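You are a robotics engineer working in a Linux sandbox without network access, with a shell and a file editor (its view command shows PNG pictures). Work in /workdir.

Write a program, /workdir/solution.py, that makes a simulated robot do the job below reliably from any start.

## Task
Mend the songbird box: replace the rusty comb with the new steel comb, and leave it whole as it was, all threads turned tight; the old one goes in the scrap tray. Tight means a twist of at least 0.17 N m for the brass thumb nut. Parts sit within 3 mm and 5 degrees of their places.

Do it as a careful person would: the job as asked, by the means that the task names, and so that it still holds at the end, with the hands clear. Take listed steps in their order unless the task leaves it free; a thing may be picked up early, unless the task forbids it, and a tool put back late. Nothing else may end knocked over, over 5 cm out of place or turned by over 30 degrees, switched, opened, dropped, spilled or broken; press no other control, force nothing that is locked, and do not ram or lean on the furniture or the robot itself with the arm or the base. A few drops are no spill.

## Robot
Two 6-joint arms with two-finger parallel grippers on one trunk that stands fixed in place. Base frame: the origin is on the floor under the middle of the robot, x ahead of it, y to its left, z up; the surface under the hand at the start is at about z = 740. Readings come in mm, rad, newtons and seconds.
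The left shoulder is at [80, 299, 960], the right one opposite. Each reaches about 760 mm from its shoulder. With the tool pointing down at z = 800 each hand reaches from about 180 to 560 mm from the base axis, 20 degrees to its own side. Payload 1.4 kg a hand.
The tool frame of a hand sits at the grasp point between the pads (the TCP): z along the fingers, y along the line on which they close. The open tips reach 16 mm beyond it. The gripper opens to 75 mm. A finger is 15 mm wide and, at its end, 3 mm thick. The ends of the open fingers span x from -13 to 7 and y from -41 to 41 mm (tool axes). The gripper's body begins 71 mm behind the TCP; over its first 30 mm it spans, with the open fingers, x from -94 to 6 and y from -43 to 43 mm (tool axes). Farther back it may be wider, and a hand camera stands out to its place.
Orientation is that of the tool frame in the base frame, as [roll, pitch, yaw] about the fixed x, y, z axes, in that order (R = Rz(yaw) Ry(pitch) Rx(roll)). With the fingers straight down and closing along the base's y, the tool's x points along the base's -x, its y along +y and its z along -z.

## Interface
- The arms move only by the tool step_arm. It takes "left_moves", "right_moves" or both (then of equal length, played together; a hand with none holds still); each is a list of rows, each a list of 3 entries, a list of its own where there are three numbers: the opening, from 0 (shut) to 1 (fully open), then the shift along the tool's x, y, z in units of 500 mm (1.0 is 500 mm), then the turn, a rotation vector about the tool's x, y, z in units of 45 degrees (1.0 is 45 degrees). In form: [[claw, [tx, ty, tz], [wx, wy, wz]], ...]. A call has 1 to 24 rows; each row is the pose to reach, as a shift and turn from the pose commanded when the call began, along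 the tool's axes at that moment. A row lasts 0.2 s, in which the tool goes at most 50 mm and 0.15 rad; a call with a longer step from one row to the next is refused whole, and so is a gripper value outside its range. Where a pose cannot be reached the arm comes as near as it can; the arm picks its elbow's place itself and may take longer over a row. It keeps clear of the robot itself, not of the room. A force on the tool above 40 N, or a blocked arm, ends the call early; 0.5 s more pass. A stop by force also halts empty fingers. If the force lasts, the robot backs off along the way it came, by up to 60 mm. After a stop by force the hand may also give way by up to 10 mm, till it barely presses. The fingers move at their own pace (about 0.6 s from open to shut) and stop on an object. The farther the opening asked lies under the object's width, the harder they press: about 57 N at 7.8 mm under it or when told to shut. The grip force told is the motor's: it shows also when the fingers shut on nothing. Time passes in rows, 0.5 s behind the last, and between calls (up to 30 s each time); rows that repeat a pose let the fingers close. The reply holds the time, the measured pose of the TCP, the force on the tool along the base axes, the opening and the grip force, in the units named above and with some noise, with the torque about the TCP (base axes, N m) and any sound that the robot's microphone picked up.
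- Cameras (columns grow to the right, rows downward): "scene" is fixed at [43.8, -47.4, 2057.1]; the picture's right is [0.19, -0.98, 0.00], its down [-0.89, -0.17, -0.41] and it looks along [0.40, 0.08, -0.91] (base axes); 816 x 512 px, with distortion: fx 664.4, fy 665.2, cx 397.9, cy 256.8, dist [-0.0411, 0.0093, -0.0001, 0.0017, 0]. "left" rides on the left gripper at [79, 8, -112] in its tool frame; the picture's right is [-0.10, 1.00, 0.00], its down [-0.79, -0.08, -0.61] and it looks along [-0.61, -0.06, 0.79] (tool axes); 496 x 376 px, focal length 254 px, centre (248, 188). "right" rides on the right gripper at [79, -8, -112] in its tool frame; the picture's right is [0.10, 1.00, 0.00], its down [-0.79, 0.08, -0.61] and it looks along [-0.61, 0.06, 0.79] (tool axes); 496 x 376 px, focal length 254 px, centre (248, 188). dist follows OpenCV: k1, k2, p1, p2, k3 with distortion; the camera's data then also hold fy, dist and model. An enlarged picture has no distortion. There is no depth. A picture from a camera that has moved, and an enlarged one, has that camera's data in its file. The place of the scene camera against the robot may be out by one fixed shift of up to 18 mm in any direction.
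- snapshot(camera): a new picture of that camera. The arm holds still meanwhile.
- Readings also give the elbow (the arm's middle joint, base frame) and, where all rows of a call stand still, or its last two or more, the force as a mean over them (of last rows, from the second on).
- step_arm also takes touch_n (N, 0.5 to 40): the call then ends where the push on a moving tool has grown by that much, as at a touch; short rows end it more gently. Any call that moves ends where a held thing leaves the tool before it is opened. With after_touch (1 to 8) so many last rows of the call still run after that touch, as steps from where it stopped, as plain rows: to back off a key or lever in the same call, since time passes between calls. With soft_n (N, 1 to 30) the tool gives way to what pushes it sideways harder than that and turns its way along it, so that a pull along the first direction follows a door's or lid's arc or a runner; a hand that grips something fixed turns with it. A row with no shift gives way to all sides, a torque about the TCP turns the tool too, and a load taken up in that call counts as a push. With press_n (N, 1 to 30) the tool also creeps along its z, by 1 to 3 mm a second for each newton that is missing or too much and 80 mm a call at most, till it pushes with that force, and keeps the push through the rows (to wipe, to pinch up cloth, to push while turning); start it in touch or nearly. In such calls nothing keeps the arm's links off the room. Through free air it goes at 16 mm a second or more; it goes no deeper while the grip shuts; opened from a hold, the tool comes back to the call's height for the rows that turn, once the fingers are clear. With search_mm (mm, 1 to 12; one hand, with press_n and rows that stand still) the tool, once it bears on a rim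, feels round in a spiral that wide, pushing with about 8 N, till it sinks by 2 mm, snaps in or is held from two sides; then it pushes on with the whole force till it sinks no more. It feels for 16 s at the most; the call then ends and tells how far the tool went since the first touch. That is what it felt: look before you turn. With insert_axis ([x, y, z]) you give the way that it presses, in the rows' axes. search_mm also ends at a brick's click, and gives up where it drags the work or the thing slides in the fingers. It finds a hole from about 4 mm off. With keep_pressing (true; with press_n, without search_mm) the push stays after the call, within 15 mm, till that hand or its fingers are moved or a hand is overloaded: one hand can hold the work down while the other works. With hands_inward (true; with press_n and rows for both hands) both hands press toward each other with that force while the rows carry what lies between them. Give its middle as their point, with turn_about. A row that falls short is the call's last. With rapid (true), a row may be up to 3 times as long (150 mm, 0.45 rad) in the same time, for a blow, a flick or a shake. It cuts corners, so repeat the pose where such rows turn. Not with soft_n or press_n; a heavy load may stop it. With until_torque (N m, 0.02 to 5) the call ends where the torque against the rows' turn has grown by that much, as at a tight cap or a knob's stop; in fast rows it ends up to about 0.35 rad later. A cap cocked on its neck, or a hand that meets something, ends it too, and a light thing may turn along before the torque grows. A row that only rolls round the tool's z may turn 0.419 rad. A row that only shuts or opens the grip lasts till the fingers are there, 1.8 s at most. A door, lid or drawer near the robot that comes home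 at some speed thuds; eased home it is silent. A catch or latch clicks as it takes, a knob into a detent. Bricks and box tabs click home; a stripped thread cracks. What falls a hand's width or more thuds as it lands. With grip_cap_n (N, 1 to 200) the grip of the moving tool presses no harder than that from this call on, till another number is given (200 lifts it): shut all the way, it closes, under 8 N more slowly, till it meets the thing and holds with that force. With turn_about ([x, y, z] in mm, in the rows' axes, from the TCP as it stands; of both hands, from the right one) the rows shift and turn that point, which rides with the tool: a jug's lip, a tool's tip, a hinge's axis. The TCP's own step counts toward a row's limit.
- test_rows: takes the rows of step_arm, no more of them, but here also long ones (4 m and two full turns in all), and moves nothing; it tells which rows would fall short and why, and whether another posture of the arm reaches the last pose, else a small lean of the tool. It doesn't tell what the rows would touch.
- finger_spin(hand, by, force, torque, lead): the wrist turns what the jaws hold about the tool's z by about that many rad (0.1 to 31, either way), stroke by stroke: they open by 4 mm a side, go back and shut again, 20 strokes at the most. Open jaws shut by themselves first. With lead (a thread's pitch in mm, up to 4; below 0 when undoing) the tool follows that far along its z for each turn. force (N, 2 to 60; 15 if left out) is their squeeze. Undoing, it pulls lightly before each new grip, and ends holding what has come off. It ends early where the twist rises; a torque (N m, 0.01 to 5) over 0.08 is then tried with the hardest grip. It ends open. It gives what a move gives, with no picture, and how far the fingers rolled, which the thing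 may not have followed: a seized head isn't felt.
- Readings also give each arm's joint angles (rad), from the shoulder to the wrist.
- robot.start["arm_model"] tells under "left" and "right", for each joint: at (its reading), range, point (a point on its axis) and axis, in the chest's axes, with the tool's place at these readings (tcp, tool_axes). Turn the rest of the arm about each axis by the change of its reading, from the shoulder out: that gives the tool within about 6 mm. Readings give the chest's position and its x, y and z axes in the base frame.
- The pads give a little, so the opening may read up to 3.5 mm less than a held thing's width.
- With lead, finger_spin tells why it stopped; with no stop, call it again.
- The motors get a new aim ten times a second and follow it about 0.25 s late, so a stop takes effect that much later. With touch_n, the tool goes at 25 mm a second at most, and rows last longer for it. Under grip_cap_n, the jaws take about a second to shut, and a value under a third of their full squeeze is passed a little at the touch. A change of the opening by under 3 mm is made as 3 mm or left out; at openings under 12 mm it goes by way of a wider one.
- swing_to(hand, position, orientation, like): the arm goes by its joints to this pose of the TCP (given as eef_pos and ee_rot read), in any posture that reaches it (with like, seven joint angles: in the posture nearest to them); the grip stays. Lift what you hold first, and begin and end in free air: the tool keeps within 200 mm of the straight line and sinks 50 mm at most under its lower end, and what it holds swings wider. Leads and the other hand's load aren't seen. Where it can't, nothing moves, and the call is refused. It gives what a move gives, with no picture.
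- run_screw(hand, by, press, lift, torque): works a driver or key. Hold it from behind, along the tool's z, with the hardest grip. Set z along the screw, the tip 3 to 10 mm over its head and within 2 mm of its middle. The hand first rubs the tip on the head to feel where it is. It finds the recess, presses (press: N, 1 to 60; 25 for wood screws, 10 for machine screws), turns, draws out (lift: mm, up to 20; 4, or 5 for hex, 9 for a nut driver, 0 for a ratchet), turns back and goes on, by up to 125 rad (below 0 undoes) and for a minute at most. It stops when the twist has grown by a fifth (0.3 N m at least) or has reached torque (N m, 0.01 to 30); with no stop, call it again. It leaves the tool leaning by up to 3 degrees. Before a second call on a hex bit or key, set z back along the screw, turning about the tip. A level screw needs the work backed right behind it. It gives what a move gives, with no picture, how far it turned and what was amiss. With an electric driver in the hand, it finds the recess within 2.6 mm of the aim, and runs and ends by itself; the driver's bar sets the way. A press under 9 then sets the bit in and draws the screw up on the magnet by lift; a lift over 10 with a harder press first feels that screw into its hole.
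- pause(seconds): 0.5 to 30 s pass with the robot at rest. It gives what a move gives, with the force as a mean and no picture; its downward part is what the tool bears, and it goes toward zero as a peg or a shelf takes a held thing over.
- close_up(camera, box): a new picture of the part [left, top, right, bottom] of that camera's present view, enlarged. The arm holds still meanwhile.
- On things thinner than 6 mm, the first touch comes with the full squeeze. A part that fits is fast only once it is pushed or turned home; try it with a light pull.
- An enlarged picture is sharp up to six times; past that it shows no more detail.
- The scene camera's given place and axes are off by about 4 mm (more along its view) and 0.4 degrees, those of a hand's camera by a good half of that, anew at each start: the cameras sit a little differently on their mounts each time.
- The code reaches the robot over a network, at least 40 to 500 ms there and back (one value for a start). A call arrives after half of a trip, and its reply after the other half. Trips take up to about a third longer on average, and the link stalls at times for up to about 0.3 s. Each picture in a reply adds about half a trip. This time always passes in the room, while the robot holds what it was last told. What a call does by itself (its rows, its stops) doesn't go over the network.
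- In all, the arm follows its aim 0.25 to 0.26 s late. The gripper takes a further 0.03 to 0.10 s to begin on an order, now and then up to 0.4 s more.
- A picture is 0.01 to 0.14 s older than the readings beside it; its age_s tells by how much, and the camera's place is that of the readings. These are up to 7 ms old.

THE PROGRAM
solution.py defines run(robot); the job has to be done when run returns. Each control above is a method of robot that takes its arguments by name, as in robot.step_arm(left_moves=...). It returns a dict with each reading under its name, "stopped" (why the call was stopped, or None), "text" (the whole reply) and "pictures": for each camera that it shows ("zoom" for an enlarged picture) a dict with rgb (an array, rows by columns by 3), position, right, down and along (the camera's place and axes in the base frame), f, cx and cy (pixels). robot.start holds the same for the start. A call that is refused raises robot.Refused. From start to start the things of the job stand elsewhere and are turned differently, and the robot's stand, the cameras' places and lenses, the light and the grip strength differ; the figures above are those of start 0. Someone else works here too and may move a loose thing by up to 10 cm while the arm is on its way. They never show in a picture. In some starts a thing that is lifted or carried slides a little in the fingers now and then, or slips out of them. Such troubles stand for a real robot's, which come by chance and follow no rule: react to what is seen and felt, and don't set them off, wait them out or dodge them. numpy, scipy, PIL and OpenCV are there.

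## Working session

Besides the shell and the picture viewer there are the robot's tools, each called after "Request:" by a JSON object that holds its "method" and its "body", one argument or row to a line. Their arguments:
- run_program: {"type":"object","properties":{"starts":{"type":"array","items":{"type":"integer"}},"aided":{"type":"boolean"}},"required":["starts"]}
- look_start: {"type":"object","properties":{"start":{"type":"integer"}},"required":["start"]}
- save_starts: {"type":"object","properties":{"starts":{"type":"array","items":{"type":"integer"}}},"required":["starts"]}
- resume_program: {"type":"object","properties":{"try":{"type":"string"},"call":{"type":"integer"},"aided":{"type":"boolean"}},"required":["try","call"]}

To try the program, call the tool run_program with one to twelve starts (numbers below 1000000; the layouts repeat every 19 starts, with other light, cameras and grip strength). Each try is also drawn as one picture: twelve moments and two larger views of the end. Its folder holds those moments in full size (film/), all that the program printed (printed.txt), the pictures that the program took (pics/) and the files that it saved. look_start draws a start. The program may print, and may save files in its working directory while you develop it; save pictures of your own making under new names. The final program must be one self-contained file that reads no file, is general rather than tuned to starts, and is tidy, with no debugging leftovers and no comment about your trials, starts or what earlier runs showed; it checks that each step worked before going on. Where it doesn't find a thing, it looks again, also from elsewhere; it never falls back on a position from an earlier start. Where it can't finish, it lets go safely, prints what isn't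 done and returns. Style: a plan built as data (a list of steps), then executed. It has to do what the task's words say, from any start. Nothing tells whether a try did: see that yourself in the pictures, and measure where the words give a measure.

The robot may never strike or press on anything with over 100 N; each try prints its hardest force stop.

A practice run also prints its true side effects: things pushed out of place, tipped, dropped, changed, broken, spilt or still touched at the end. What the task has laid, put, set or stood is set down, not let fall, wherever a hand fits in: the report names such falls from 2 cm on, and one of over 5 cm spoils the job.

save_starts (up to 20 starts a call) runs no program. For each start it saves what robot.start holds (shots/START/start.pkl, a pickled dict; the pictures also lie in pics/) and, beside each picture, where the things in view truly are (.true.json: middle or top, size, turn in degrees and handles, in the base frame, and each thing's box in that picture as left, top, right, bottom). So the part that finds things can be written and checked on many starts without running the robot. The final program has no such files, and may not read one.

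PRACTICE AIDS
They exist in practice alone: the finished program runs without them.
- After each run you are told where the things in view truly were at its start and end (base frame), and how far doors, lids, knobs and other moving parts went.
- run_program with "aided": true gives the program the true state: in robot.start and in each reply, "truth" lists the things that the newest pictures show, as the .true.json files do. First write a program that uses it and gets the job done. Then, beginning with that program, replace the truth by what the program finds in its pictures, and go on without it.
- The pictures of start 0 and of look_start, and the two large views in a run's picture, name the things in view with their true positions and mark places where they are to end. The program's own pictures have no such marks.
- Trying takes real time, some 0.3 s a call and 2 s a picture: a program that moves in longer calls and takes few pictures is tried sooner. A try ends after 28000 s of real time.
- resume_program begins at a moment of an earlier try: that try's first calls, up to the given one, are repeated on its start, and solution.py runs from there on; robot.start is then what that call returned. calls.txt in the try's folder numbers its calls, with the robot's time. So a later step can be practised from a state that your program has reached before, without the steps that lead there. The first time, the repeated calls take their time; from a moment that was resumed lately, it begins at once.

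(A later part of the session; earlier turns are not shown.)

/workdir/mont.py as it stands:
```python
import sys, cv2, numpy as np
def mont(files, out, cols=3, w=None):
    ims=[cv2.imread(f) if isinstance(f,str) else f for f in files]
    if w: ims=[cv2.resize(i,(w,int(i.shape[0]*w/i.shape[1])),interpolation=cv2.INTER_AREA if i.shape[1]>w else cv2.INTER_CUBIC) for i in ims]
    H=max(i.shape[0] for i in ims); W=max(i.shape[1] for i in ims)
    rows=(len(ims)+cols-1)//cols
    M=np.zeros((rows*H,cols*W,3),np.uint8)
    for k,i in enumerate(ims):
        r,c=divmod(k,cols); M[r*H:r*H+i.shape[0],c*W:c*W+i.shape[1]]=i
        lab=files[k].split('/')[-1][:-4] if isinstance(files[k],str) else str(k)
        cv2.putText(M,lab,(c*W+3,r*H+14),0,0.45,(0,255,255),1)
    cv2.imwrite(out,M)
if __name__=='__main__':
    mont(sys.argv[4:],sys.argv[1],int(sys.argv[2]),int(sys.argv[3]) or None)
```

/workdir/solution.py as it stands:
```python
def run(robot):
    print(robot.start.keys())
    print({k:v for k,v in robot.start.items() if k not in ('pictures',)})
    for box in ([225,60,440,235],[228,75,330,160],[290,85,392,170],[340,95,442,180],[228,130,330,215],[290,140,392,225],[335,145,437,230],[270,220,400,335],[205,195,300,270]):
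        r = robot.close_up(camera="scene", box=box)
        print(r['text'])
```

View /workdir/v/a.png

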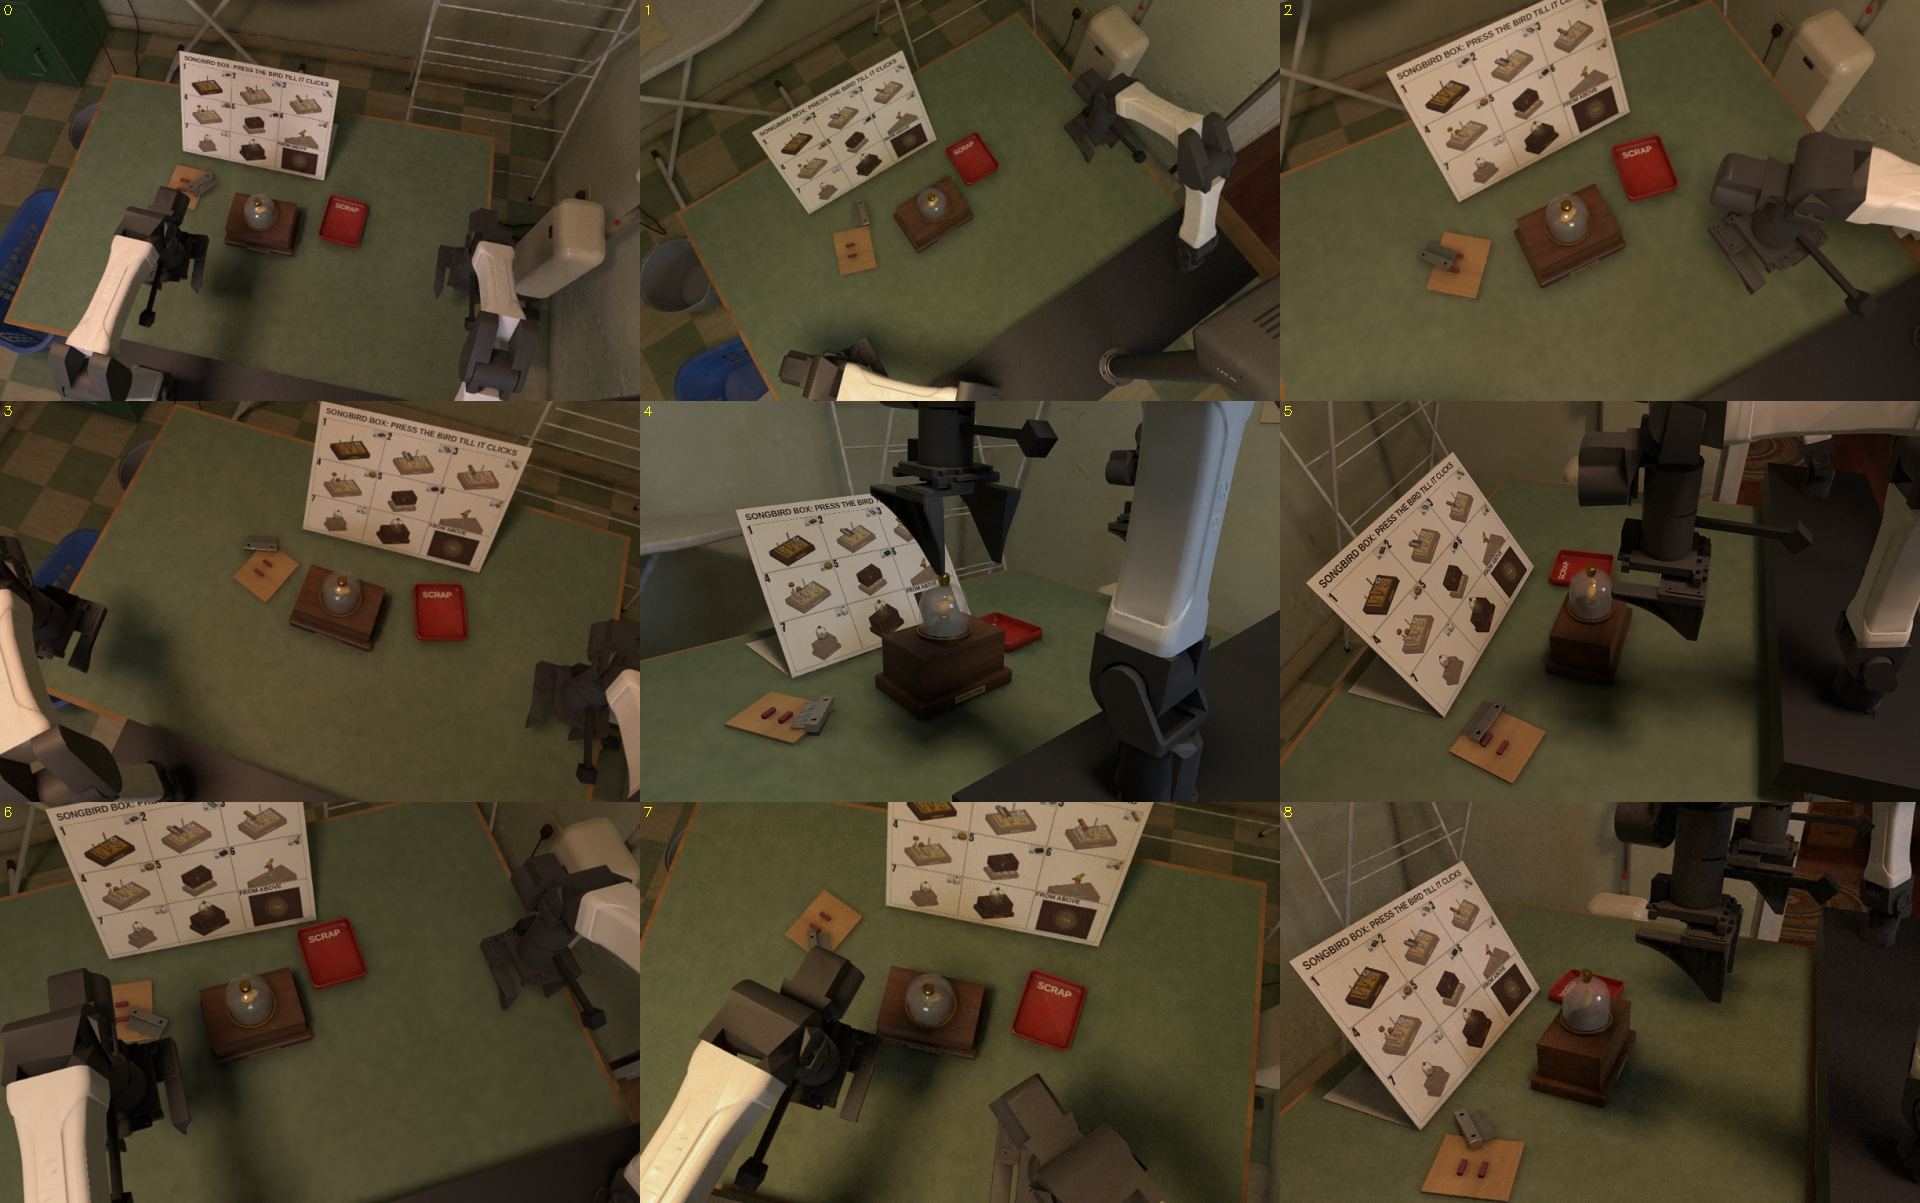

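View /workdir/v/b.png

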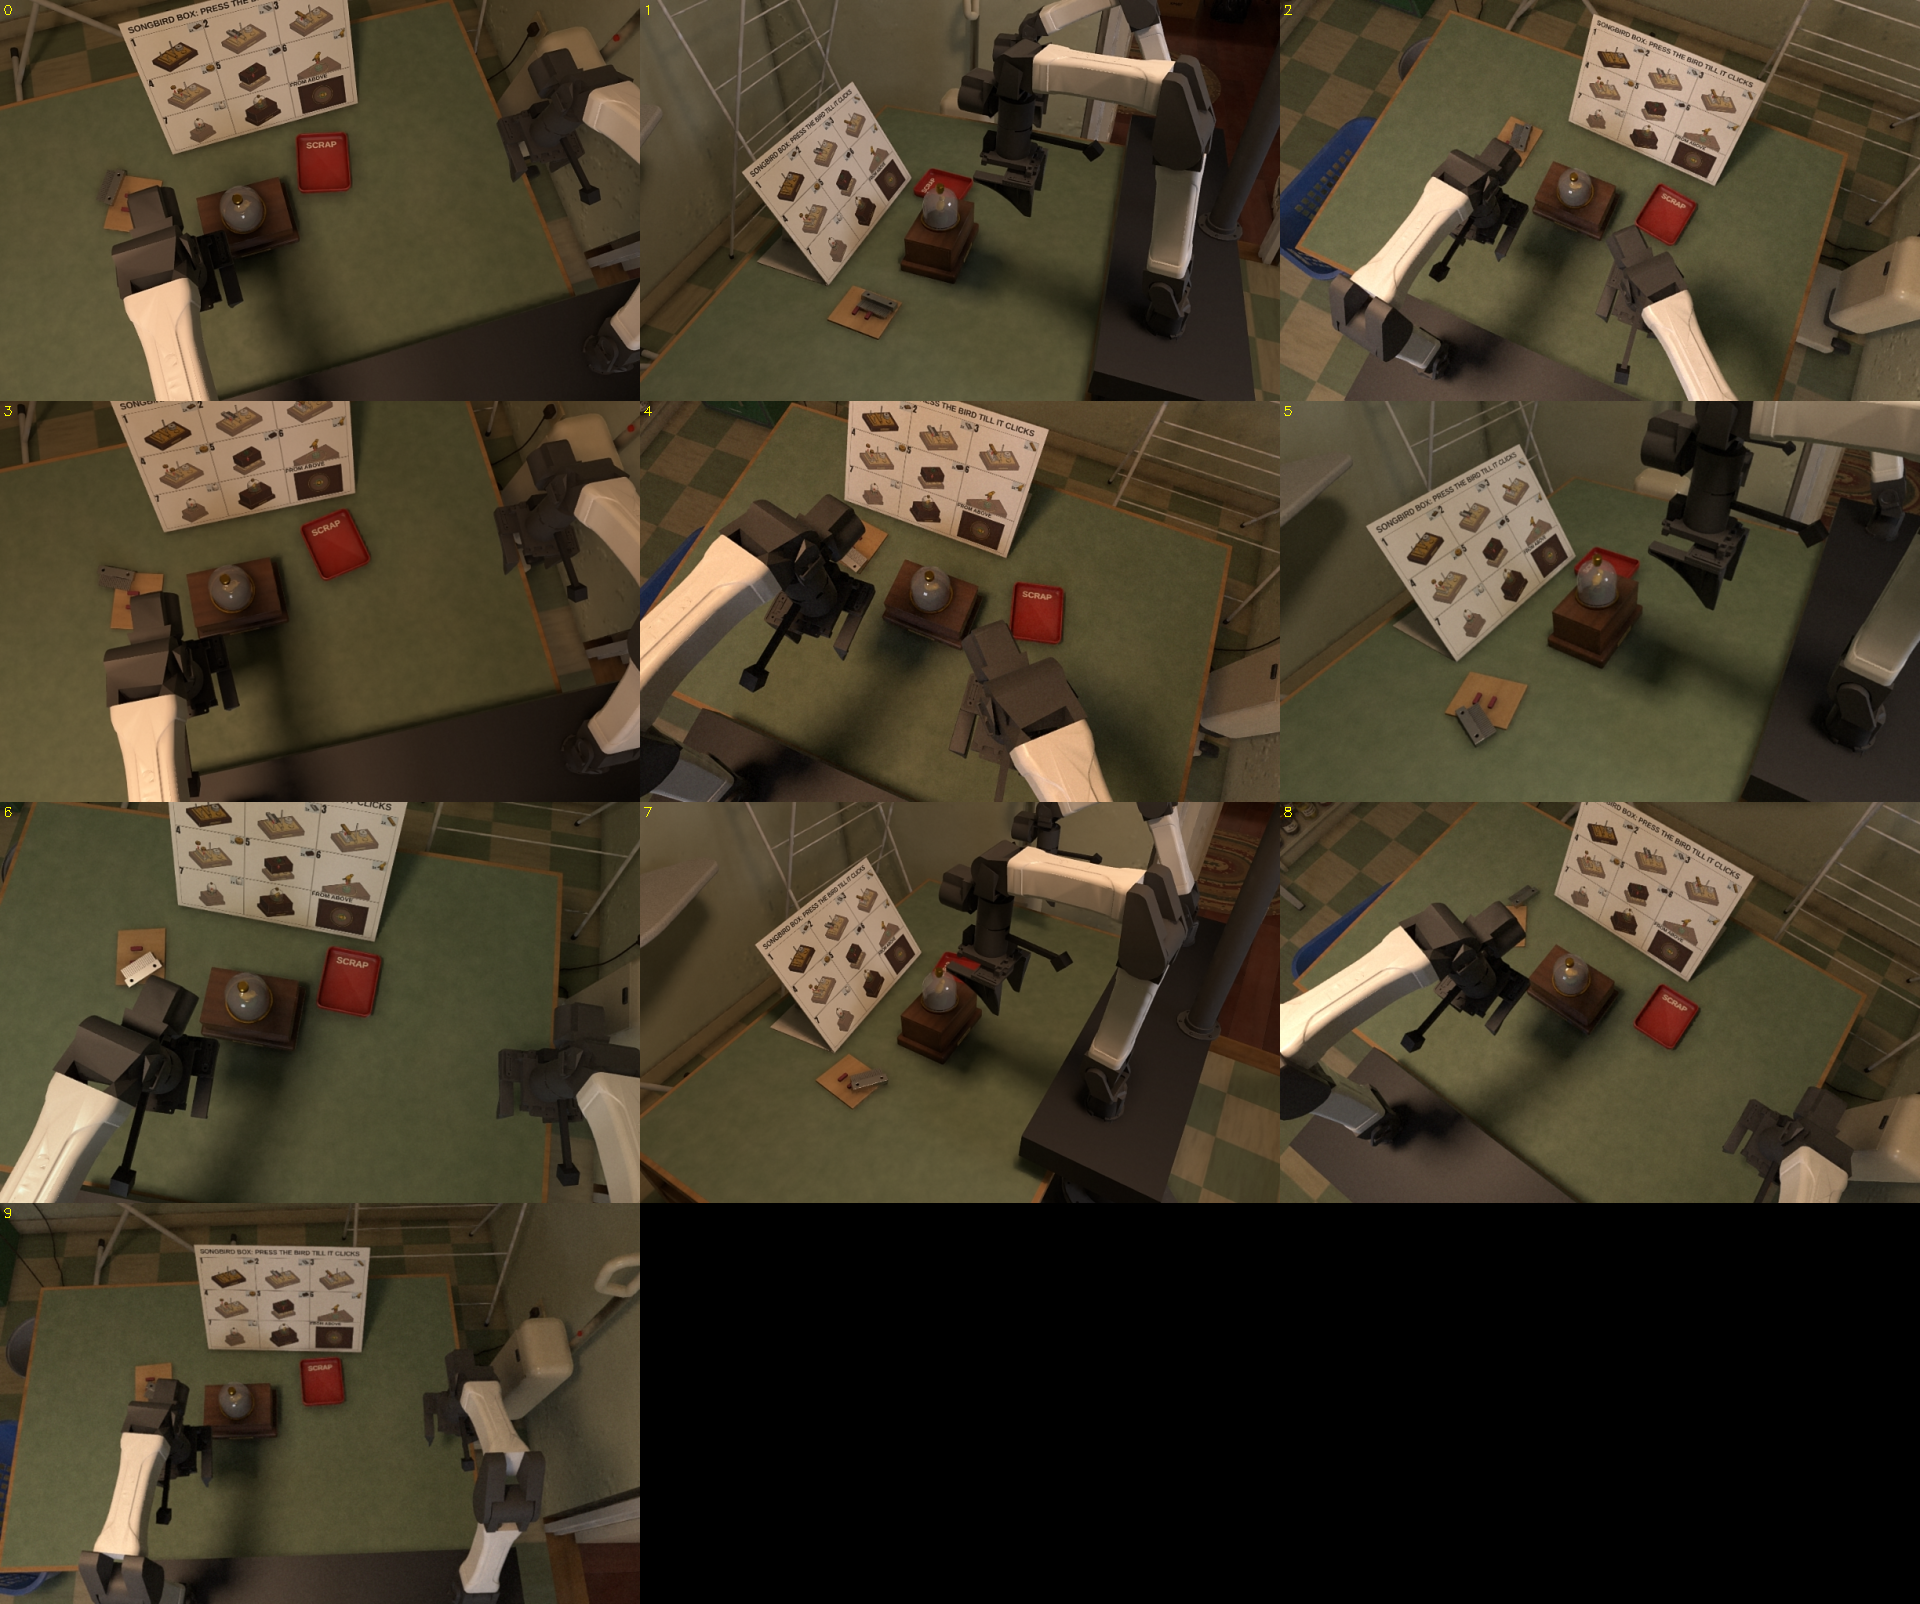

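```bash
cd /workdir
python3 - <<'EOF'
import json,pickle,numpy as np
for s in range(19):
    t=json.load(open(f'shots/{s}/pics/000_scene.true.json'))
    d=pickle.load(open(f'shots/{s}/start.pkl','rb'))
    c=[x for x in t['things'] if x['name']=='steel comb'][0]
    p=d['pictures']['left']
    from scipy.spatial.transform import Rotation as Ro
    R=Ro.from_euler('xyz',d['left_ee_rot']).as_matrix()
    print(s,c['centre'],c['yaw'],c['tilt'],c['foot_top_z'],[k for k in c if k not in('name','centre','size','yaw','tilt','foot_top_z','box')], 'r',round(np.hypot(c['centre'][0]-60,c['centre'][1]-300)), p['f'],p['rgb'].shape, np.round(R.T@(np.array(p['position'])-d['left_eef_pos']),1), np.round(R.T@p['along'],3), list(p.keys())[7:])
EOF
```

```text
0 [621.0, 390.0, 752.0] -130.0 0 [746.0, 759.0] [] r 568 253.8 (376, 496, 3) [  79.2    8.5 -110.9] [-0.608 -0.059  0.792] ['age_s', 'rgb']
1 [655.0, 306.0, 746.0] 74.0 0 [740.0, 753.0] [] r 595 253.8 (376, 496, 3) [  79.9    8.2 -111. ] [-0.608 -0.059  0.791] ['age_s', 'rgb']
2 [617.0, 384.0, 754.0] -50.0 11 [740.0, 768.0] [] r 563 253.8 (376, 496, 3) [  80.1    7.8 -110.9] [-0.61  -0.059  0.791] ['age_s', 'rgb']
3 [631.0, 363.0, 752.0] 15.0 0 [746.0, 759.0] [] r 574 253.8 (376, 496, 3) [  79.1    8.1 -111. ] [-0.609 -0.059  0.791] ['age_s', 'rgb']
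4 [519.0, 401.0, 752.0] 47.0 0 [746.0, 759.0] [] r 470 253.8 (376, 496, 3) [  79.4    7.6 -111.6] [-0.61  -0.059  0.79 ] ['age_s', 'rgb']
5 [610.0, 407.0, 752.0] -10.0 0 [746.0, 759.0] [] r 560 253.8 (376, 496, 3) [  79.9    8.5 -110.9] [-0.608 -0.061  0.792] ['age_s', 'rgb']
6 [581.0, 341.0, 752.0] 143.0 0 [746.0, 759.0] [] r 523 253.8 (376, 496, 3) [  78.9    8.1 -110.7] [-0.61  -0.059  0.79 ] ['age_s', 'rgb']
7 [611.0, 379.0, 752.0] -68.0 0 [746.0, 759.0] [] r 557 253.8 (376, 496, 3) [  79.9    8.2 -111. ] [-0.61 -0.06  0.79] ['age_s', 'rgb']
8 [635.0, 339.0, 750.0] -130.0 7 [739.0, 762.0] [] r 576 253.8 (376, 496, 3) [  80.3    7.7 -111.2] [-0.608 -0.061  0.792] ['age_s', 'rgb']
9 [636.0, 504.0, 752.0] 59.0 0 [746.0, 759.0] [] r 611 253.8 (376, 496, 3) [  79.8    8.4 -111. ] [-0.609 -0.06   0.791] ['age_s', 'rgb']
10 [597.0, 347.0, 756.0] 83.0 11 [746.0, 766.0] [] r 539 253.8 (376, 496, 3) [  80.     7.3 -111. ] [-0.608 -0.06   0.792] ['age_s', 'rgb']
11 [642.0, 402.0, 758.0] 101.0 18 [746.0, 771.0] [] r 591 253.8 (376, 496, 3) [  79.9    8.5 -110.6] [-0.61 -0.06  0.79] ['age_s', 'rgb']
12 [583.0, 485.0, 752.0] 157.0 0 [746.0, 759.0] [] r 555 253.8 (376, 496, 3) [  79.4    7.  -110.7] [-0.609 -0.059  0.791] ['age_s', 'rgb']
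13 [576.0, 364.0, 756.0] -18.0 8 [745.0, 766.0] [] r 520 253.8 (376, 496, 3) [  79.1    8.1 -110.5] [-0.608 -0.06   0.792] ['age_s', 'rgb']
14 [595.0, 500.0, 752.0] -114.0 8 [740.0, 764.0] [] r 571 253.8 (376, 496, 3) [  80.2    8.  -111. ] [-0.61  -0.061  0.79 ] ['age_s', 'rgb']
15 [579.0, 433.0, 756.0] 45.0 11 [746.0, 767.0] [] r 536 253.8 (376, 496, 3) [  79.9    7.5 -111.1] [-0.608 -0.06   0.792] ['age_s', 'rgb']
16 [531.0, 407.0, 757.0] -36.0 10 [744.0, 769.0] [] r 483 253.8 (376, 496, 3) [  80.1    7.3 -110.6] [-0.61 -0.06  0.79] ['age_s', 'rgb']
17 [682.0, 463.0, 749.0] 78.0 6 [739.0, 760.0] [] r 643 253.8 (376, 496, 3) [  79.9    8.1 -110.9] [-0.609 -0.059  0.791] ['age_s', 'rgb']
18 [592.0, 410.0, 758.0] 157.0 9 [745.0, 771.0] [] r 543 253.8 (376, 496, 3) [  78.8    7.3 -111.4] [-0.607 -0.06   0.792] ['age_s', 'rgb']
```

Request:
{"method": "save_starts", "body": {
  "starts": [19,38,20,21,1010,5017]
}}

```text
shots/19: start.pkl, pics/000_scene.true.json, pics/000_right.true.json, pics/000_left.true.json
shots/38: start.pkl, pics/000_scene.true.json, pics/000_right.true.json, pics/000_left.true.json
shots/20: start.pkl, pics/000_scene.true.json, pics/000_right.true.json, pics/000_left.true.json
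shots/21: start.pkl, pics/000_scene.true.json, pics/000_right.true.json, pics/000_left.true.json
shots/1010: start.pkl, pics/000_scene.true.json, pics/000_right.true.json, pics/000_left.true.json
shots/5017: start.pkl, pics/000_scene.true.json, pics/000_right.true.json, pics/000_left.true.json
```

```bash
cd /workdir; python3 - <<'EOF'
import json,pickle,numpy as np
for s in [0,19,38,1,20,5017,2,21,3,1010]:
    t=json.load(open(f'shots/{s}/pics/000_scene.true.json'))
    d=pickle.load(open(f'shots/{s}/start.pkl','rb'))
    print(s, s%19, d['left_eef_pos'],np.round(d['pictures']['scene']['position']), '; '.join(f"{x['name']} {x.get('centre')} {x['yaw']}" for x in t['things'] if 'centre' in x and x['name'] in('steel comb','songbird box','scrap tray')))
EOF
cat > kin.py <<'EOF'
import numpy as np
from scipy.spatial.transform import Rotation as Rot
def rv(v): return Rot.from_rotvec(v).as_matrix()
def logR(R): return Rot.from_matrix(R).as_rotvec()
class Kin:
    def __init__(s, model, chest=(0,0,960)):
        idx=[0,1,3,4,5,6]
        s.at=np.array(model['at'])[idx]; s.lim=np.array(model['range'])[idx]
        s.pt=np.array(model['point'])[idx]+chest; s.ax=np.array(model['axis'])[idx]
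        s.ax/=np.linalg.norm(s.ax,axis=1)[:,None]
        s.p0=np.array(model['tcp'])+chest; s.R0=Rot.from_matrix(np.array(model['tool_axes']).T).as_matrix()
    def fk(s,q,jac=False):
        R=np.eye(3); t=np.zeros(3); A=[];P=[]
        for i in range(6):
            A.append(R@s.ax[i]); P.append(R@s.pt[i]+t)
            Ri=rv(s.ax[i]*(q[i]-s.at[i]))
            t=R@(s.pt[i]-Ri@s.pt[i])+t; R=R@Ri
        p=R@s.p0+t; Rt=R@s.R0
        if not jac: return p,Rt
        A=np.array(A);P=np.array(P)
        return p,Rt,np.vstack([np.cross(A,p-P).T,A.T])
    def ik(s,p,R,q0):
        q=np.array(q0,float)
        for it in range(60):
            pp,RR,J=s.fk(q,True)
            e=np.r_[p-pp,200*logR(R@RR.T)]; J[3:]*=200
            if np.linalg.norm(e)<0.02: break
            dq=np.linalg.solve(J.T@J+25*np.eye(6),J.T@e)
            dq*=min(1,0.4/np.abs(dq).max())
            q=np.clip(q+dq,s.lim[:,0],s.lim[:,1]); q[2]=max(q[2],0.26)
        return q,np.linalg.norm(e)
def tool(yaw=0,pitch=0):
    "yaw deg about base z; pitch deg: fingers lean toward the tool's forward (-x) direction"
    return rv([0,0,np.radians(yaw)])@rv([0,-np.radians(pitch),0])@np.diag([-1.,1,-1])
EOF
python3 - <<'EOF'
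import pickle,numpy as np
from kin import *
d=pickle.load(open('shots/0/start.pkl','rb'))
K=Kin(d['arm_model']['left'])
q0=[0,0.8,1.0,1.0,1.57,0]
def ok(p,R):
    q,e=K.ik(np.array(p,float),R,q0); return e<0.5,q
for name,p in [('far nut 530,140',(558,185,795)),('near nut',(502,185,795)),('far nut 530,190',(558,235,795)),('far nut 480,240',(508,285,795)),('bird',(530,140,865))]:
    print(name,[(y,round(q[2],2),round(q[5],2)) for y in range(-135,136,15) for o,q in [ok(p,tool(y))] if o])
for name,p in [('knob',(530,140,920)),('knob up',(530,140,990)),('boss up',(530,140,950)),('comb',(530,185,790)),('comb up',(530,185,830)),('tray',(605,-73,760)),('comb17',(682,463,752))]:
    print(name,[(y,round(q[2],2),round(q[3],2)) for y in range(0,70,5) for o,q in [ok(p,tool(0,y))] if o])
EOF
```

```text
0 0 [271.2, 286.2, 1018.6] [  44.  -47. 2057.] songbird box [530.0, 190.0, 800.0] -90.0; steel comb [621.0, 390.0, 752.0] -130.0; scrap tray [592.0, -16.0, 751.0] -95.0
19 0 [329.4, 288.6, 1019.3] [ 129. 1013. 1598.] songbird box [530.0, 190.0, 800.0] -90.0; steel comb [621.0, 390.0, 752.0] -130.0; scrap tray [592.0, -16.0, 751.0] -95.0
38 0 [292.0, 264.8, 1018.8] [ 190.  -15. 1735.] songbird box [530.0, 190.0, 800.0] -90.0; steel comb [621.0, 390.0, 752.0] -130.0; scrap tray [592.0, -16.0, 751.0] -95.0
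1 1 [215.9, 505.7, 1017.8] [ 169.  314. 2129.] songbird box [530.0, 140.0, 800.0] -90.0; steel comb [655.0, 306.0, 746.0] 74.0; scrap tray [610.0, -45.0, 751.0] -93.0
20 1 [215.9, 506.0, 1018.2] [ 155.  217. 1694.] songbird box [530.0, 140.0, 800.0] -90.0; steel comb [655.0, 306.0, 746.0] 74.0; scrap tray [610.0, -45.0, 751.0] -93.0
5017 1 [215.9, 506.0, 1018.4] [ 237.   66. 1806.] songbird box [530.0, 140.0, 800.0] -90.0; steel comb [655.0, 306.0, 746.0] 74.0; scrap tray [610.0, -45.0, 751.0] -93.0
2 2 [215.6, 504.4, 1017.5] [ 198.  250. 1736.] songbird box [530.0, 140.0, 800.0] -90.0; steel comb [617.0, 384.0, 754.0] -50.0; scrap tray [602.0, -69.0, 751.0] -101.0
21 2 [215.4, 504.4, 1017.0] [ 172.  203. 1795.] songbird box [530.0, 140.0, 800.0] -90.0; steel comb [617.0, 384.0, 754.0] -50.0; scrap tray [602.0, -69.0, 751.0] -101.0
3 3 [213.3, 501.5, 1018.0] [ 155.   78. 1792.] songbird box [530.0, 140.0, 800.0] -90.0; steel comb [631.0, 363.0, 752.0] 15.0; scrap tray [604.0, -71.0, 751.0] -71.0
1010 3 [315.6, 235.2, 1018.5] [  56.   87. 1990.] songbird box [530.0, 140.0, 800.0] -90.0; steel comb [631.0, 363.0, 752.0] 15.0; scrap tray [604.0, -71.0, 751.0] -71.0
far nut 530,140 [(-135, np.float64(1.04), np.float64(-2.05)), (-120, np.float64(0.93), np.float64(-1.78)), (-105, np.float64(0.78), np.float64(-1.52)), (-90, np.float64(0.59), np.float64(-1.26)), (60, np.float64(0.52), np.float64(1.19)), (75, np.float64(0.74), np.float64(1.45)), (90, np.float64(0.9), np.float64(1.71)), (105, np.float64(1.02), np.float64(1.98))]
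near nut [(-135, np.float64(1.46), np.float64(-2.01)), (-120, np.float64(1.39), np.float64(-1.74)), (-105, np.float64(1.3), np.float64(-1.48)), (-90, np.float64(1.22), np.float64(-1.23)), (-75, np.float64(1.13), np.float64(-0.97)), (-60, np.float64(1.05), np.float64(-0.73)), (-45, np.float64(0.98), np.float64(-0.49)), (-30, np.float64(0.94), np.float64(-0.25)), (-15, np.float64(0.92), np.float64(-0.01)), (0, np.float64(0.94), np.float64(0.23)), (15, np.float64(0.98), np.float64(0.47)), (30, np.float64(1.05), np.float64(0.71)), (45, np.float64(1.12), np.float64(0.96)), (60, np.float64(1.21), np.float64(1.21)), (75, np.float64(1.3), np.float64(1.47)), (90, np.float64(1.38), np.float64(1.73)), (105, np.float64(1.46), np.float64(2.0))]
far nut 530,190 [(-120, np.float64(1.06), np.float64(-1.88)), (-105, np.float64(0.95), np.float64(-1.62)), (-90, np.float64(0.81), np.float64(-1.36)), (-75, np.float64(0.63), np.float64(-1.1)), (-60, np.float64(0.34), np.float64(-0.85)), (45, np.float64(0.34), np.float64(0.85)), (60, np.float64(0.63), np.float64(1.1)), (75, np.float64(0.81), np.float64(1.35)), (90, np.float64(0.95), np.float64(1.61)), (105, np.float64(1.06), np.float64(1.88))]
far nut 480,240 [(-120, np.float64(1.51), np.float64(-1.97)), (-105, np.float64(1.43), np.float64(-1.7)), (-90, np.float64(1.35), np.float64(-1.44)), (-75, np.float64(1.27), np.float64(-1.18)), (-60, np.float64(1.19), np.float64(-0.93)), (-45, np.float64(1.12), np.float64(-0.69)), (-30, np.float64(1.06), np.float64(-0.45)), (-15, np.float64(1.02), np.float64(-0.21)), (0, np.float64(1.01), np.float64(0.03)), (15, np.float64(1.03), np.float64(0.27)), (30, np.float64(1.07), np.float64(0.51)), (45, np.float64(1.13), np.float64(0.75)), (60, np.float64(1.21), np.float64(1.0)), (75, np.float64(1.29), np.float64(1.25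)), (90, np.float64(1.37), np.float64(1.51)), (105, np.float64(1.45), np.float64(1.77)), (120, np.float64(1.52), np.float64(2.04))]
bird [(-135, np.float64(0.98), np.float64(-1.95)), (-120, np.float64(0.86), np.float64(-1.68)), (-105, np.float64(0.7), np.float64(-1.42)), (-90, np.float64(0.45), np.float64(-1.16)), (60, np.float64(0.6), np.float64(1.29)), (75, np.float64(0.79), np.float64(1.55)), (90, np.float64(0.93), np.float64(1.81))]
knob [(15, np.float64(0.73), np.float64(1.25)), (20, np.float64(0.97), np.float64(1.05)), (25, np.float64(1.16), np.float64(0.88)), (30, np.float64(1.32), np.float64(0.73)), (35, np.float64(1.47), np.float64(0.57)), (40, np.float64(1.6), np.float64(0.42)), (45, np.float64(1.72), np.float64(0.27)), (50, np.float64(1.83), np.float64(0.11)), (55, np.float64(1.93), np.float64(-0.05)), (60, np.float64(2.03), np.float64(-0.21)), (65, np.float64(2.11), np.float64(-0.38))]
knob up [(20, np.float64(0.38), np.float64(1.48)), (25, np.float64(0.8), np.float64(1.2)), (30, np.float64(1.03), np.float64(1.01)), (35, np.float64(1.21), np.float64(0.84)), (40, np.float64(1.36), np.float64(0.69)), (45, np.float64(1.5), np.float64(0.53)), (50, np.float64(1.63), np.float64(0.38)), (55, np.float64(1.75), np.float64(0.22)), (60, np.float64(1.86), np.float64(0.06)), (65, np.float64(1.96), np.float64(-0.11))]
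boss up [(15, np.float64(0.43), np.float64(1.46)), (20, np.float64(0.81), np.float64(1.19)), (25, np.float64(1.04), np.float64(1.01)), (30, np.float64(1.22), np.float64(0.84)), (35, np.float64(1.37), np.float64(0.68)), (40, np.float64(1.51), np.float64(0.53)), (45, np.float64(1.64), np.float64(0.38)), (50, np.float64(1.75), np.float64(0.22)), (55, np.float64(1.86), np.float64(0.07)), (60, np.float64(1.96), np.float64(-0.1)), (65, np.float64(2.06), np.float64(-0.27))]
comb [(0, np.float64(0.51), np.float64(1.33)), (5, np.float64(0.86), np.float64(1.08)), (10, np.float64(1.08), np.float64(0.89)), (15, np.float64(1.26), np.float64(0.72)), (20, np.float64(1.41), np.float64(0.56)), (25, np.float64(1.55), np.float64(0.4)), (30, np.float64(1.68), np.float64(0.24)), (35, np.float64(1.79), np.float64(0.08)), (40, np.float64(1.9), np.float64(-0.08)), (45, np.float64(1.99), np.float64(-0.24)), (50, np.float64(2.08), np.float64(-0.41)), (55, np.float64(2.15), np.float64(-0.58)), (60, np.float64(2.22), np.float64(-0.76)), (65, np.float64(2.27), np.float64(-0.94))]
comb up [(5, np.float64(0.76), np.float64(1.21)), (10, np.float64(1.0), np.float64(1.01)), (15, np.float64(1.19), np.float64(0.84)), (20, np.float64(1.35), np.float64(0.68)), (25, np.float64(1.5), np.float64(0.52)), (30, np.float64(1.63), np.float64(0.37)), (35, np.float64(1.75), np.float64(0.21)), (40, np.float64(1.86), np.float64(0.06)), (45, np.float64(1.96), np.float64(-0.1)), (50, np.float64(2.05), np.float64(-0.27)), (55, np.float64(2.14), np.float64(-0.44)), (60, np.float64(2.21), np.float64(-0.61)), (65, np.float64(2.28), np.float64(-0.79))]
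tray [(50, np.float64(0.51), np.float64(0.44)), (55, np.float64(0.77), np.float64(0.2)), (60, np.float64(0.92), np.float64(-0.0)), (65, np.float64(1.03), np.float64(-0.19))]
comb17 [(40, np.float64(0.64), np.float64(0.46)), (45, np.float64(0.9), np.float64(0.22)), (50, np.float64(1.07), np.float64(0.02)), (55, np.float64(1.2), np.float64(-0.17)), (60, np.float64(1.3), np.float64(-0.35)), (65, np.float64(1.38), np.float64(-0.52))]
```

```bash
cd /workdir
cat > exp1.py <<'EOF'
import pickle, time, os
LOG=[]
def keep(name,kw,r,extra=None):
    d={k:v for k,v in r.items() if k not in('pictures',)}
    d['pics']={c:{k:v for k,v in p.items() if k!='rgb'} for c,p in r.get('pictures',{}).items()}
    LOG.append((name,kw,d,extra))
def run(robot):
    print(os.getcwd(), os.path.exists('/workdir/kin.py'))
    st=robot.start
    K=Kin(st['arm_model']['left'])
    keep('start',{},st)
    cp=np.array(st['left_eef_pos']); cR=Rot.from_euler('xyz',st['left_ee_rot']).as_matrix()
    def go(p,R,claw=1.0,speed=35,hold=2):
        nonlocal cp,cR
        p=np.array(p,float)
        d=cR.T@(p-cp); w=logR(cR.T@R)
        n=max(1,int(np.ceil(max(np.linalg.norm(d)/speed,np.linalg.norm(w)/0.13))))
        n=min(n,24-hold)
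        rows=[[claw,list(d*f/500),list(w*f/(np.pi/4))] for f in list(np.arange(1,n+1)/n)+[1]*hold]
        t0=time.time()
        r=robot.step_arm(left_moves=rows)
        cp,cR=p,R
        mp=np.array(r['left_eef_pos']); mR=Rot.from_euler('xyz',r['left_ee_rot']).as_matrix()
        q=np.array(r['left_joint angles'])[[0,1,3,4,5,6]]
        fp,fR=K.fk(q)
        print('go',np.round(p),'err',np.round(mp-p,1),np.round(np.degrees(logR(mR@R.T)),1),'fk',np.round(fp-mp,1),np.round(np.degrees(logR(fR@mR.T)),1),'F',r['left_contact_force'],r['stopped'],list(r['pictures']),round(time.time()-t0,1),r['t'])
        keep('go',dict(p=p,R=R),r)
        return r
    def snap():
        t0=time.time()
        r=robot.snapshot(camera='left'); keep('snap',{},r); print('snap',round(time.time()-t0,1)); return r
    b=[x for x in st['truth'] if x['name']=='songbird box'][0]['centre']
    bx,by=b[0],b[1]
    r=go([bx-130,by,1000],tool(0,0)); print(r['text']); snap()
    go([bx-100,by,960],tool(0,10)); snap()
    go([bx-60,by,960],tool(0,25)); snap()
    go([bx-30,by,965],tool(0,25)); r=snap(); print(r['text'])
    r=robot.close_up(camera='left',box=[124,94,372,282]); keep('zoom',{},r); print(r['pictures']['zoom']['rgb'].shape,r['text'])
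    go([bx-130,by,900],tool(0,10)); snap()
    go([bx-130,by,830],tool(0,10)); snap()
    go([bx-130,by,830],tool(0,10),claw=0,hold=5); snap()
    go([bx-130,by,830],tool(0,10),claw=0.3,hold=5); snap()
    for d in ([1,0,0],[2,0,0],[3,0,0],[4,0,0],[6,0,0],[4,0,0],[2,0,0],[0,0,0],[-2,0,0],[0,2,0],[0,4,0],[0,6,0],[0,2,0],[0,-2,0],[0,0,2],[0,0,4],[0,0,8],[0,0,4],[0,0,0],[0,0,-4]):
        go(np.array([bx-130,by,830])+d,tool(0,10),claw=0.3)
    go([bx-130,by+50,900],tool(0,10))
    go([bx-60,by+160,900],tool(-60,0)); snap()
    go([bx,by+160,870],tool(-90,0)); snap()
    go([bx,by+160,870],tool(-110,0)); snap()
    go([bx,by+160,870],tool(-90,0)); snap()
    go([bx,by+160,870],tool(0,20)); snap()
    go([bx+30,by+200,820],tool(0,20)); snap()
    pickle.dump(LOG,open('log.pkl','wb'))
EOF
cat kin.py exp1.py > solution.py
```

```text
(no output)
```

Request:
{"method": "run_program", "body": {
  "starts": [0],
  "aided": true
}}

```text
start 0: the program ran to its end; ended at 60 s after 50 calls; force stops 0; side effects: none; picture: runs/004_start0/film.png
truly, at the start (base frame, mm): songbird box middle [530.0, 190.0, 800.0], turned -90.0 degrees; steel comb middle [621.0, 390.0, 752.0], turned -130.0 degrees; walnut cover middle [530.0, 190.0, 808.0], turned -90.0 degrees; clear dome middle [530.0, 190.0, 882.0], turned -90.0 degrees; yellow bird middle [530.0, 194.0, 871.0], turned -90.0 degrees; scrap tray top [592.0, -16.0, 744.0], turned -95.0 degrees; scrap tray middle [592.0, -16.0, 751.0], turned -95.0 degrees
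truly, at the end (base frame, mm): songbird box middle [530.0, 190.0, 800.0], turned -90.0 degrees; steel comb middle [621.0, 390.0, 752.0], turned -130.0 degrees; walnut cover middle [530.0, 190.0, 808.0], turned -90.0 degrees; clear dome middle [530.0, 190.0, 882.0], turned -90.0 degrees; yellow bird middle [530.0, 194.0, 871.0], turned -90.0 degrees; scrap tray top [592.0, -16.0, 744.0], turned -95.0 degrees; spares board middle [611.0, 437.0, 746.0], turned -94.0 degrees; songbird leaflet middle [809.0, 266.0, 873.0], turned -92.0 degrees; scrap tray middle [592.0, -16.0, 751.0], turned -95.0 degrees
0.1, 0.0] None [] 0.9 27.3
go [398. 190. 830.] err [-0.1  0.4 -1.1] [0.2 0.3 0.1] fk [0.2 0.2 0. ] [ 0.  -0.1 -0. ] F [1.1, 0.2, -1.9] None [] 1.2 28.6
go [400. 192. 830.] err [-1.6 -0.1 -1.2] [0.2 0.3 0.1] fk [0.1 0.1 0.1] [ 0.  -0.1  0.1] F [-0.9, -0.1, -0.3] None [] 0.9 29.9
go [400. 194. 830.] err [-1.5 -0.9 -1.3] [0.2 0.3 0.1] fk [-0.3  0.3 -0.2] [0.1 0.  0. ] F [1.2, -0.7, 0.3] None [] 0.9 31.2
go [400. 196. 830.] err [-0.7 -0.2 -1.4] [0.3 0.3 0.1] fk [-0.  -0.2 -0.1] [-0.1 -0.   0. ] F [1.0, -0.7, 0.5] None [] 0.9 32.5
go [400. 192. 830.] err [-1.2  1.4 -1.3] [0.2 0.3 0.1] fk [0.3 0.5 0.2] [ 0.1 -0.1  0. ] F [0.1, 1.1, -0.9] None [] 1.2 33.8
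go [400. 188. 830.] err [-0.5  0.1  0. ] [ 0. -0. -0.] fk [-0.6  0.2 -0.3] [0.1 0.1 0. ] F [-0.9, 0.7, 1.3] None [] 0.9 35.1
go [400. 190. 832.] err [-0.6 -1.  -1.2] [0.1 0.1 0.1] fk [0.  0.3 0.1] [0.1 0.1 0. ] F [0.0, -0.8, -0.2] None [] 0.9 36.4
go [400. 190. 834.] err [-1.  -0.4 -2.6] [0.1 0.2 0.1] fk [-0.1 -0.2  0.2] [ 0.1 -0.   0. ] F [0.9, 0.8, -1.3] None [] 0.9 37.6
go [400. 190. 838.] err [-0.7 -0.5 -2. ] [0.1 0.2 0.1] fk [-0.2 -0.   0.2] [ 0.1  0.  -0.1] F [3.0, -1.5, -1.2] None [] 1.2 38.9
go [400. 190. 834.] err [ 0.2 -0.2  0.5] [ 0.1 -0.1  0.1] fk [ 0.1 -0.  -0.1] [0.  0.  0.1] F [0.5, 0.0, -0.5] None [] 0.9 40.2
go [400. 190. 830.] err [ 0.5 -0.9  2. ] [-0.  -0.3  0.1] fk [ 0.3 -0.2  0.5] [ 0.  -0.1 -0. ] F [-0.9, -0.5, 0.8] None [] 0.9 41.5
go [400. 190. 826.] err [ 0.  -0.4  2. ] [-0.  -0.2  0.1] fk [0.6 0.1 0.5] [ 0.1 -0.1  0.1] F [0.4, -1.2, 2.1] None [] 0.9 42.8
go [400. 240. 900.] err [-0.3  1.1 -2.9] [0.1 0.4 0.2] fk [-0.1  0.2  0. ] [-0.  0.  0.] F [0.3, -0.4, -0.9] None [] 1.5 44.5
go [470. 350. 900.] err [-0.8 -0.8  1. ] [-0.3 -0.1  0.1] fk [-0.1  0.3 -0.3] [0.1 0.  0. ] F [-0.4, 0.1, -1.2] None [] 2.1 47.4
snap 0.5
go [530. 350. 870.] err [0.  2.1 1.7] [ 0.  -0.2  0.4] fk [ 0.2 -0.1  0.4] [ 0.  -0.1 -0. ] F [0.1, 0.3, 0.3] None [] 1.6 49.7
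snap 0.7
go [530. 350. 870.] err [-1.4 -0.7 -1.7] [ 0.   0.5 -0.1] fk [ 0.4 -0.2  0.3] [-0.  -0.1 -0. ] F [2.3, 0.5, 1.7] None [] 1.3 51.7
snap 0.5
go [530. 350. 870.] err [-0.5  1.3  1.4] [ 0.  -0.1  0. ] fk [0.7 0.3 0.5] [ 0.  -0.2 -0. ] F [-1.0, 0.3, -0.6] None [] 1.3 53.7
snap 0.4
go [530. 350. 870.] err [-0.5 -1.6 -2.3] [ 0.1  0.3 -0.1] fk [-0.1 -0.3  0.1] [-0. -0. -0.] F [2.5, 0.4, -0.3] None [] 2.6 57.6
snap 0.6
go [560. 390. 820.] err [-3.  -1.5  1.5] [0.2 0.4 0. ] fk [-0.2 -0.  -0.1] [0.  0.1 0.1] F [-1.7, -1.5, -0.3] None [] 1.2 59.6
snap 0.5
```

```bash
cd /workdir; head -c 4500 runs/004_start0/printed.txt; ls runs/004_start0 runs/004_start0/pics | grep -v json | tr '\n' ' '; python3 mont.py v/a.png 4 0 $(ls runs/004_start0/pics/*.png | grep -v 000_)
```

```text
/workdir/runs/004_start0 True
go [ 400.  190. 1000.] err [-0.1  0.7 -0.6] [-0.3 -0.3 -0.1] fk [ 0.1 -0.  -0.1] [ 0. -0. -0.] F [-0.5, -0.2, 0.2] None [] 1.5 2.0
t: 2.0
left_eef_pos: [399.9, 190.7, 999.4]
left_ee_rot: [-3.136, 0.005, 3.14]
left_contact_force: [-0.5, -0.2, 0.2]
left_mean force: [-0.63, 0.71, -1.31]
left_ft_torque: [-0.04, -0.03, -0.03]
left_gripper_width: 75.1
left_finger_force: 0.0
left_joint angles: [0.276, 0.517, 0.0, 1.093, 1.525, 1.567, 0.274]
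left_elbow: [205.1, 259.1, 1190.1]
right_eef_pos: [398.5, -301.9, 883.1]
right_ee_rot: [-3.138, 0.0, 3.14]
right_contact_force: [-0.7, 0.3, -0.8]
right_mean force: [-0.03, -0.14, 0.02]
right_ft_torque: [0.02, -0.04, 0.03]
right_gripper_width: 75.1
right_finger_force: 0.1
right_joint angles: [-0.003, 0.475, 0.0, 1.623, 1.044, 1.574, -0.002]
right_elbow: [200.8, -300.0, 1195.1]
left joints allow a turn about the tool's z of: [0.0, -1.745]
chest position: [-0.0, 0.2, 959.9]
chest axes: [[1.0, 0.0, 0.0], [0.0, 1.0, 0.0], [0.0, 0.0, 1.0]]
snap 0.5
go [430. 190. 960.] err [ 1.5 -0.9 -1.2] [-0.3  0.4 -0. ] fk [-0.2  0.3 -0.5] [0.  0.2 0.1] F [1.6, 0.0, 0.5] None [] 1.1 3.8
snap 0.5
go [470. 190. 960.] err [-0.1 -0.9 -0.9] [-0.3  0.6 -0. ] fk [-0.3  0.1 -0.1] [ 0.   0.1 -0. ] F [5.6, -2.1, 0.6] None [] 1.3 5.8
snap 0.8
go [500. 190. 965.] err [-1.  -0.5  2.6] [-0.2  0.   0.1] fk [-0.3 -0.4  0.2] [-0.  -0.1 -0. ] F [-2.0, 0.1, -0.8] None [] 1.0 7.3
snap 0.5
taken
(376, 496, 3) 2.00 times; it has an f, cx and cy of its own
go [400. 190. 900.] err [ 1.2  1.5 -0.9] [0.2 0.2 0. ] fk [ 0.2 -0.2  0. ] [-0.1 -0.1  0. ] F [1.8, 0.0, -0.4] None [] 1.4 9.8
snap 0.4
go [400. 190. 830.] err [1.5 1.4 1.5] [ 0.1 -0.2  0.1] fk [ 0.2 -0.2  0.1] [-0.1 -0.1 -0.1] F [0.9, 0.8, 0.5] None [] 1.2 11.6
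snap 0.7
go [400. 190. 830.] err [ 0.2  1.2 -0.2] [0.1 0.  0.1] fk [ 0.4  0.2 -0.1] [ 0.  -0.1 -0. ] F [-0.5, 0.2, 0.6] None [] 1.7 14.3
snap 0.4
go [400. 190. 830.] err [ 0.3  1.3 -0.2] [0.1 0.  0.1] fk [ 0.3  0.1 -0.1] [ 0.  -0.1 -0. ] F [0.1, -0.2, 0.4] None [] 1.4 16.7
snap 0.7
go [401. 190. 830.] err [-0.6  1.3 -0.2] [0.1 0.  0.1] fk [-0.2  0.2 -0.1] [ 0.  -0.   0.1] F [-1.6, -0.1, -1.3] None [] 0.9 18.3
go [402. 190. 830.] err [0.9 0.9 1.5] [-0.  -0.2  0.2] fk [ 0.3  0.  -0.1] [ 0.1 -0.1  0.1] F [-1.4, 0.7, 0.2] None [] 0.9 19.6
go [403. 190. 830.] err [0.9 0.7 1.2] [-0.  -0.2  0.2] fk [-0.5  0.3 -0.2] [ 0.1  0.  -0. ] F [-0.9, 0.1, -0.1] None [] 0.9 20.9
go [404. 190. 830.] err [-0.1  0.7  1.2] [-0.  -0.2  0.2] fk [-0.5  0.3 -0.2] [ 0.1  0.  -0. ] F [-0.8, 0.1, -0.2] None [] 0.9 22.1
go [406. 190. 830.] err [-0.3  0.3  1.6] [ 0.  -0.3  0.2] fk [ 0.1 -0.1 -0.2] [ 0.1  0.  -0. ] F [-1.3, 0.4, -0.5] None [] 1.2 23.4
go [404. 190. 830.] err [1.6 0.5 1.6] [ 0.  -0.2  0.2] fk [ 0.2 -0.3 -0.2] [ 0.1 -0.1 -0. ] F [0.6, 0.3, 0.4] None [] 0.9 24.7
go [402. 190. 830.] err [ 0.3  0.9 -0.8] [0.2 0.2 0.1] fk [-0.2  0.1 -0.2] [ 0.1  0.  -0. ] F [2.3, 0.3, 0.2] None [] 0.9 26.0
go [400. 190. 830.] err [-0.4  0.8 -1.2] [0.2 0.3 0.1] fk [-0.1  0.2 -0. ] [ 0.1 -0.  -0. ] F [0.8, -0.1, 0.0] None [] 0.9 27.3
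go [398. 190. 830.] err [-0.1  0.4 -1.1] [0.2 0.3 0.1] fk [0.2 0.2 0. ] [ 0.  -0.1 -0. ] F [1.1, 0.2, -1.9] None [] 1.2 28.6
go [400. 192. 830.] err [-1.6 -0.1 -1.2] [0.2 0.3 0.1] fk [0.1 0.1 0.1] [ 0.  -0.1  0.1] F [-0.9, -0.1, -0.3] None [] 0.9 29.9
go [400. 194. 830.] err [-1.5 -0.9 -1.3] [0.2 0.3 0.1] fk [-0.3  0.3 -0.2] [0.1 0.  0. ] F [1.2, -0.7, 0.3] None [] 0.9 31.2
go [400. 196. 830.] err [-0.7 -0.2 -1.4] [0.3 0.3 0.1] fk [-0.  -0.2 -0.1] [-0.1 -0.   0. ] F [1.0, -0.7, 0.5] None [] 0.9 32.5
go [400. 192. 830.] err [-1.2  1.4 -1.3] [0.2 0.3 0.1] fk [0.3 0.5 0.2] [ 0.1 -0.1  0. ] F [0.1, 1.1, -0.9] None [] 1.2 33.8
go [400. 188. 830.] err [-0.5  0.1  0. ] [ 0. -0. -0.] fk [-0.6  0.2 -0.3] [0.1 0.1 0. ] F [-0.9, 0.7, 1.3] None [] 0.9 35.1
go [400. 190. 832.] err [-0.6 -1.  -1.2] [0.1 0.1 0.1] fk [0.  0.3 0.1] [0.1 0.1 0. ] F [0.0, -0.8, -0.2] None [] 0.9 36.4
go [400. 190. 834.] err [-1.  -0.4 -2.6] [0.1 0.2 0.1] fk [-0.1 -0.2  0.2] [ 0.1 -0.   0. ] F [0.9, 0.8, -1.3] None [] 0.9 37.6
go [400. 190. 838.] err [-0.7 -0.5 -2. ] [0.1 0.2 0.1] fk [-0.2 -0.   0.2] [ 0.1  0.  -0.1] F [3.0, -1.5, -1.2] None [] 1.2 38.9
go [400. 190. 834.] err [ 0.2 -0.2  0.5] [ 0.1 -0.1  0.1] fk [ 0.1 -0.  -0.1] [0.  0.  0.1] F [0.5, 0.0, -0.5] None [] 0.9 40.2
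go [400. 190. 830.] err [ 0.5 -0.9  2. ] [-0.  -0.3  0.1] fk [ 0.3 -0.2  0.5] [ 0.  -0.1 -0. ] F [-0.9, -0.5, 0.8] None [] 0.9 41.5
go [400. 190. 826.] err [ 0. runs/004_start0: calls.txt film film.png log.pkl pics printed.txt solution.py  runs/004_start0/pics: 000_left.png 000_right.png 000_scene.png 002_left.png 004_left.png 007_left.png 009_left.png 010_zoom.png 012_left.png 015_left.png 017_left.png 020_left.png 048_left.png 051_left.png 053_left.png 055_left.png 058_left.png 060_left.png 
```

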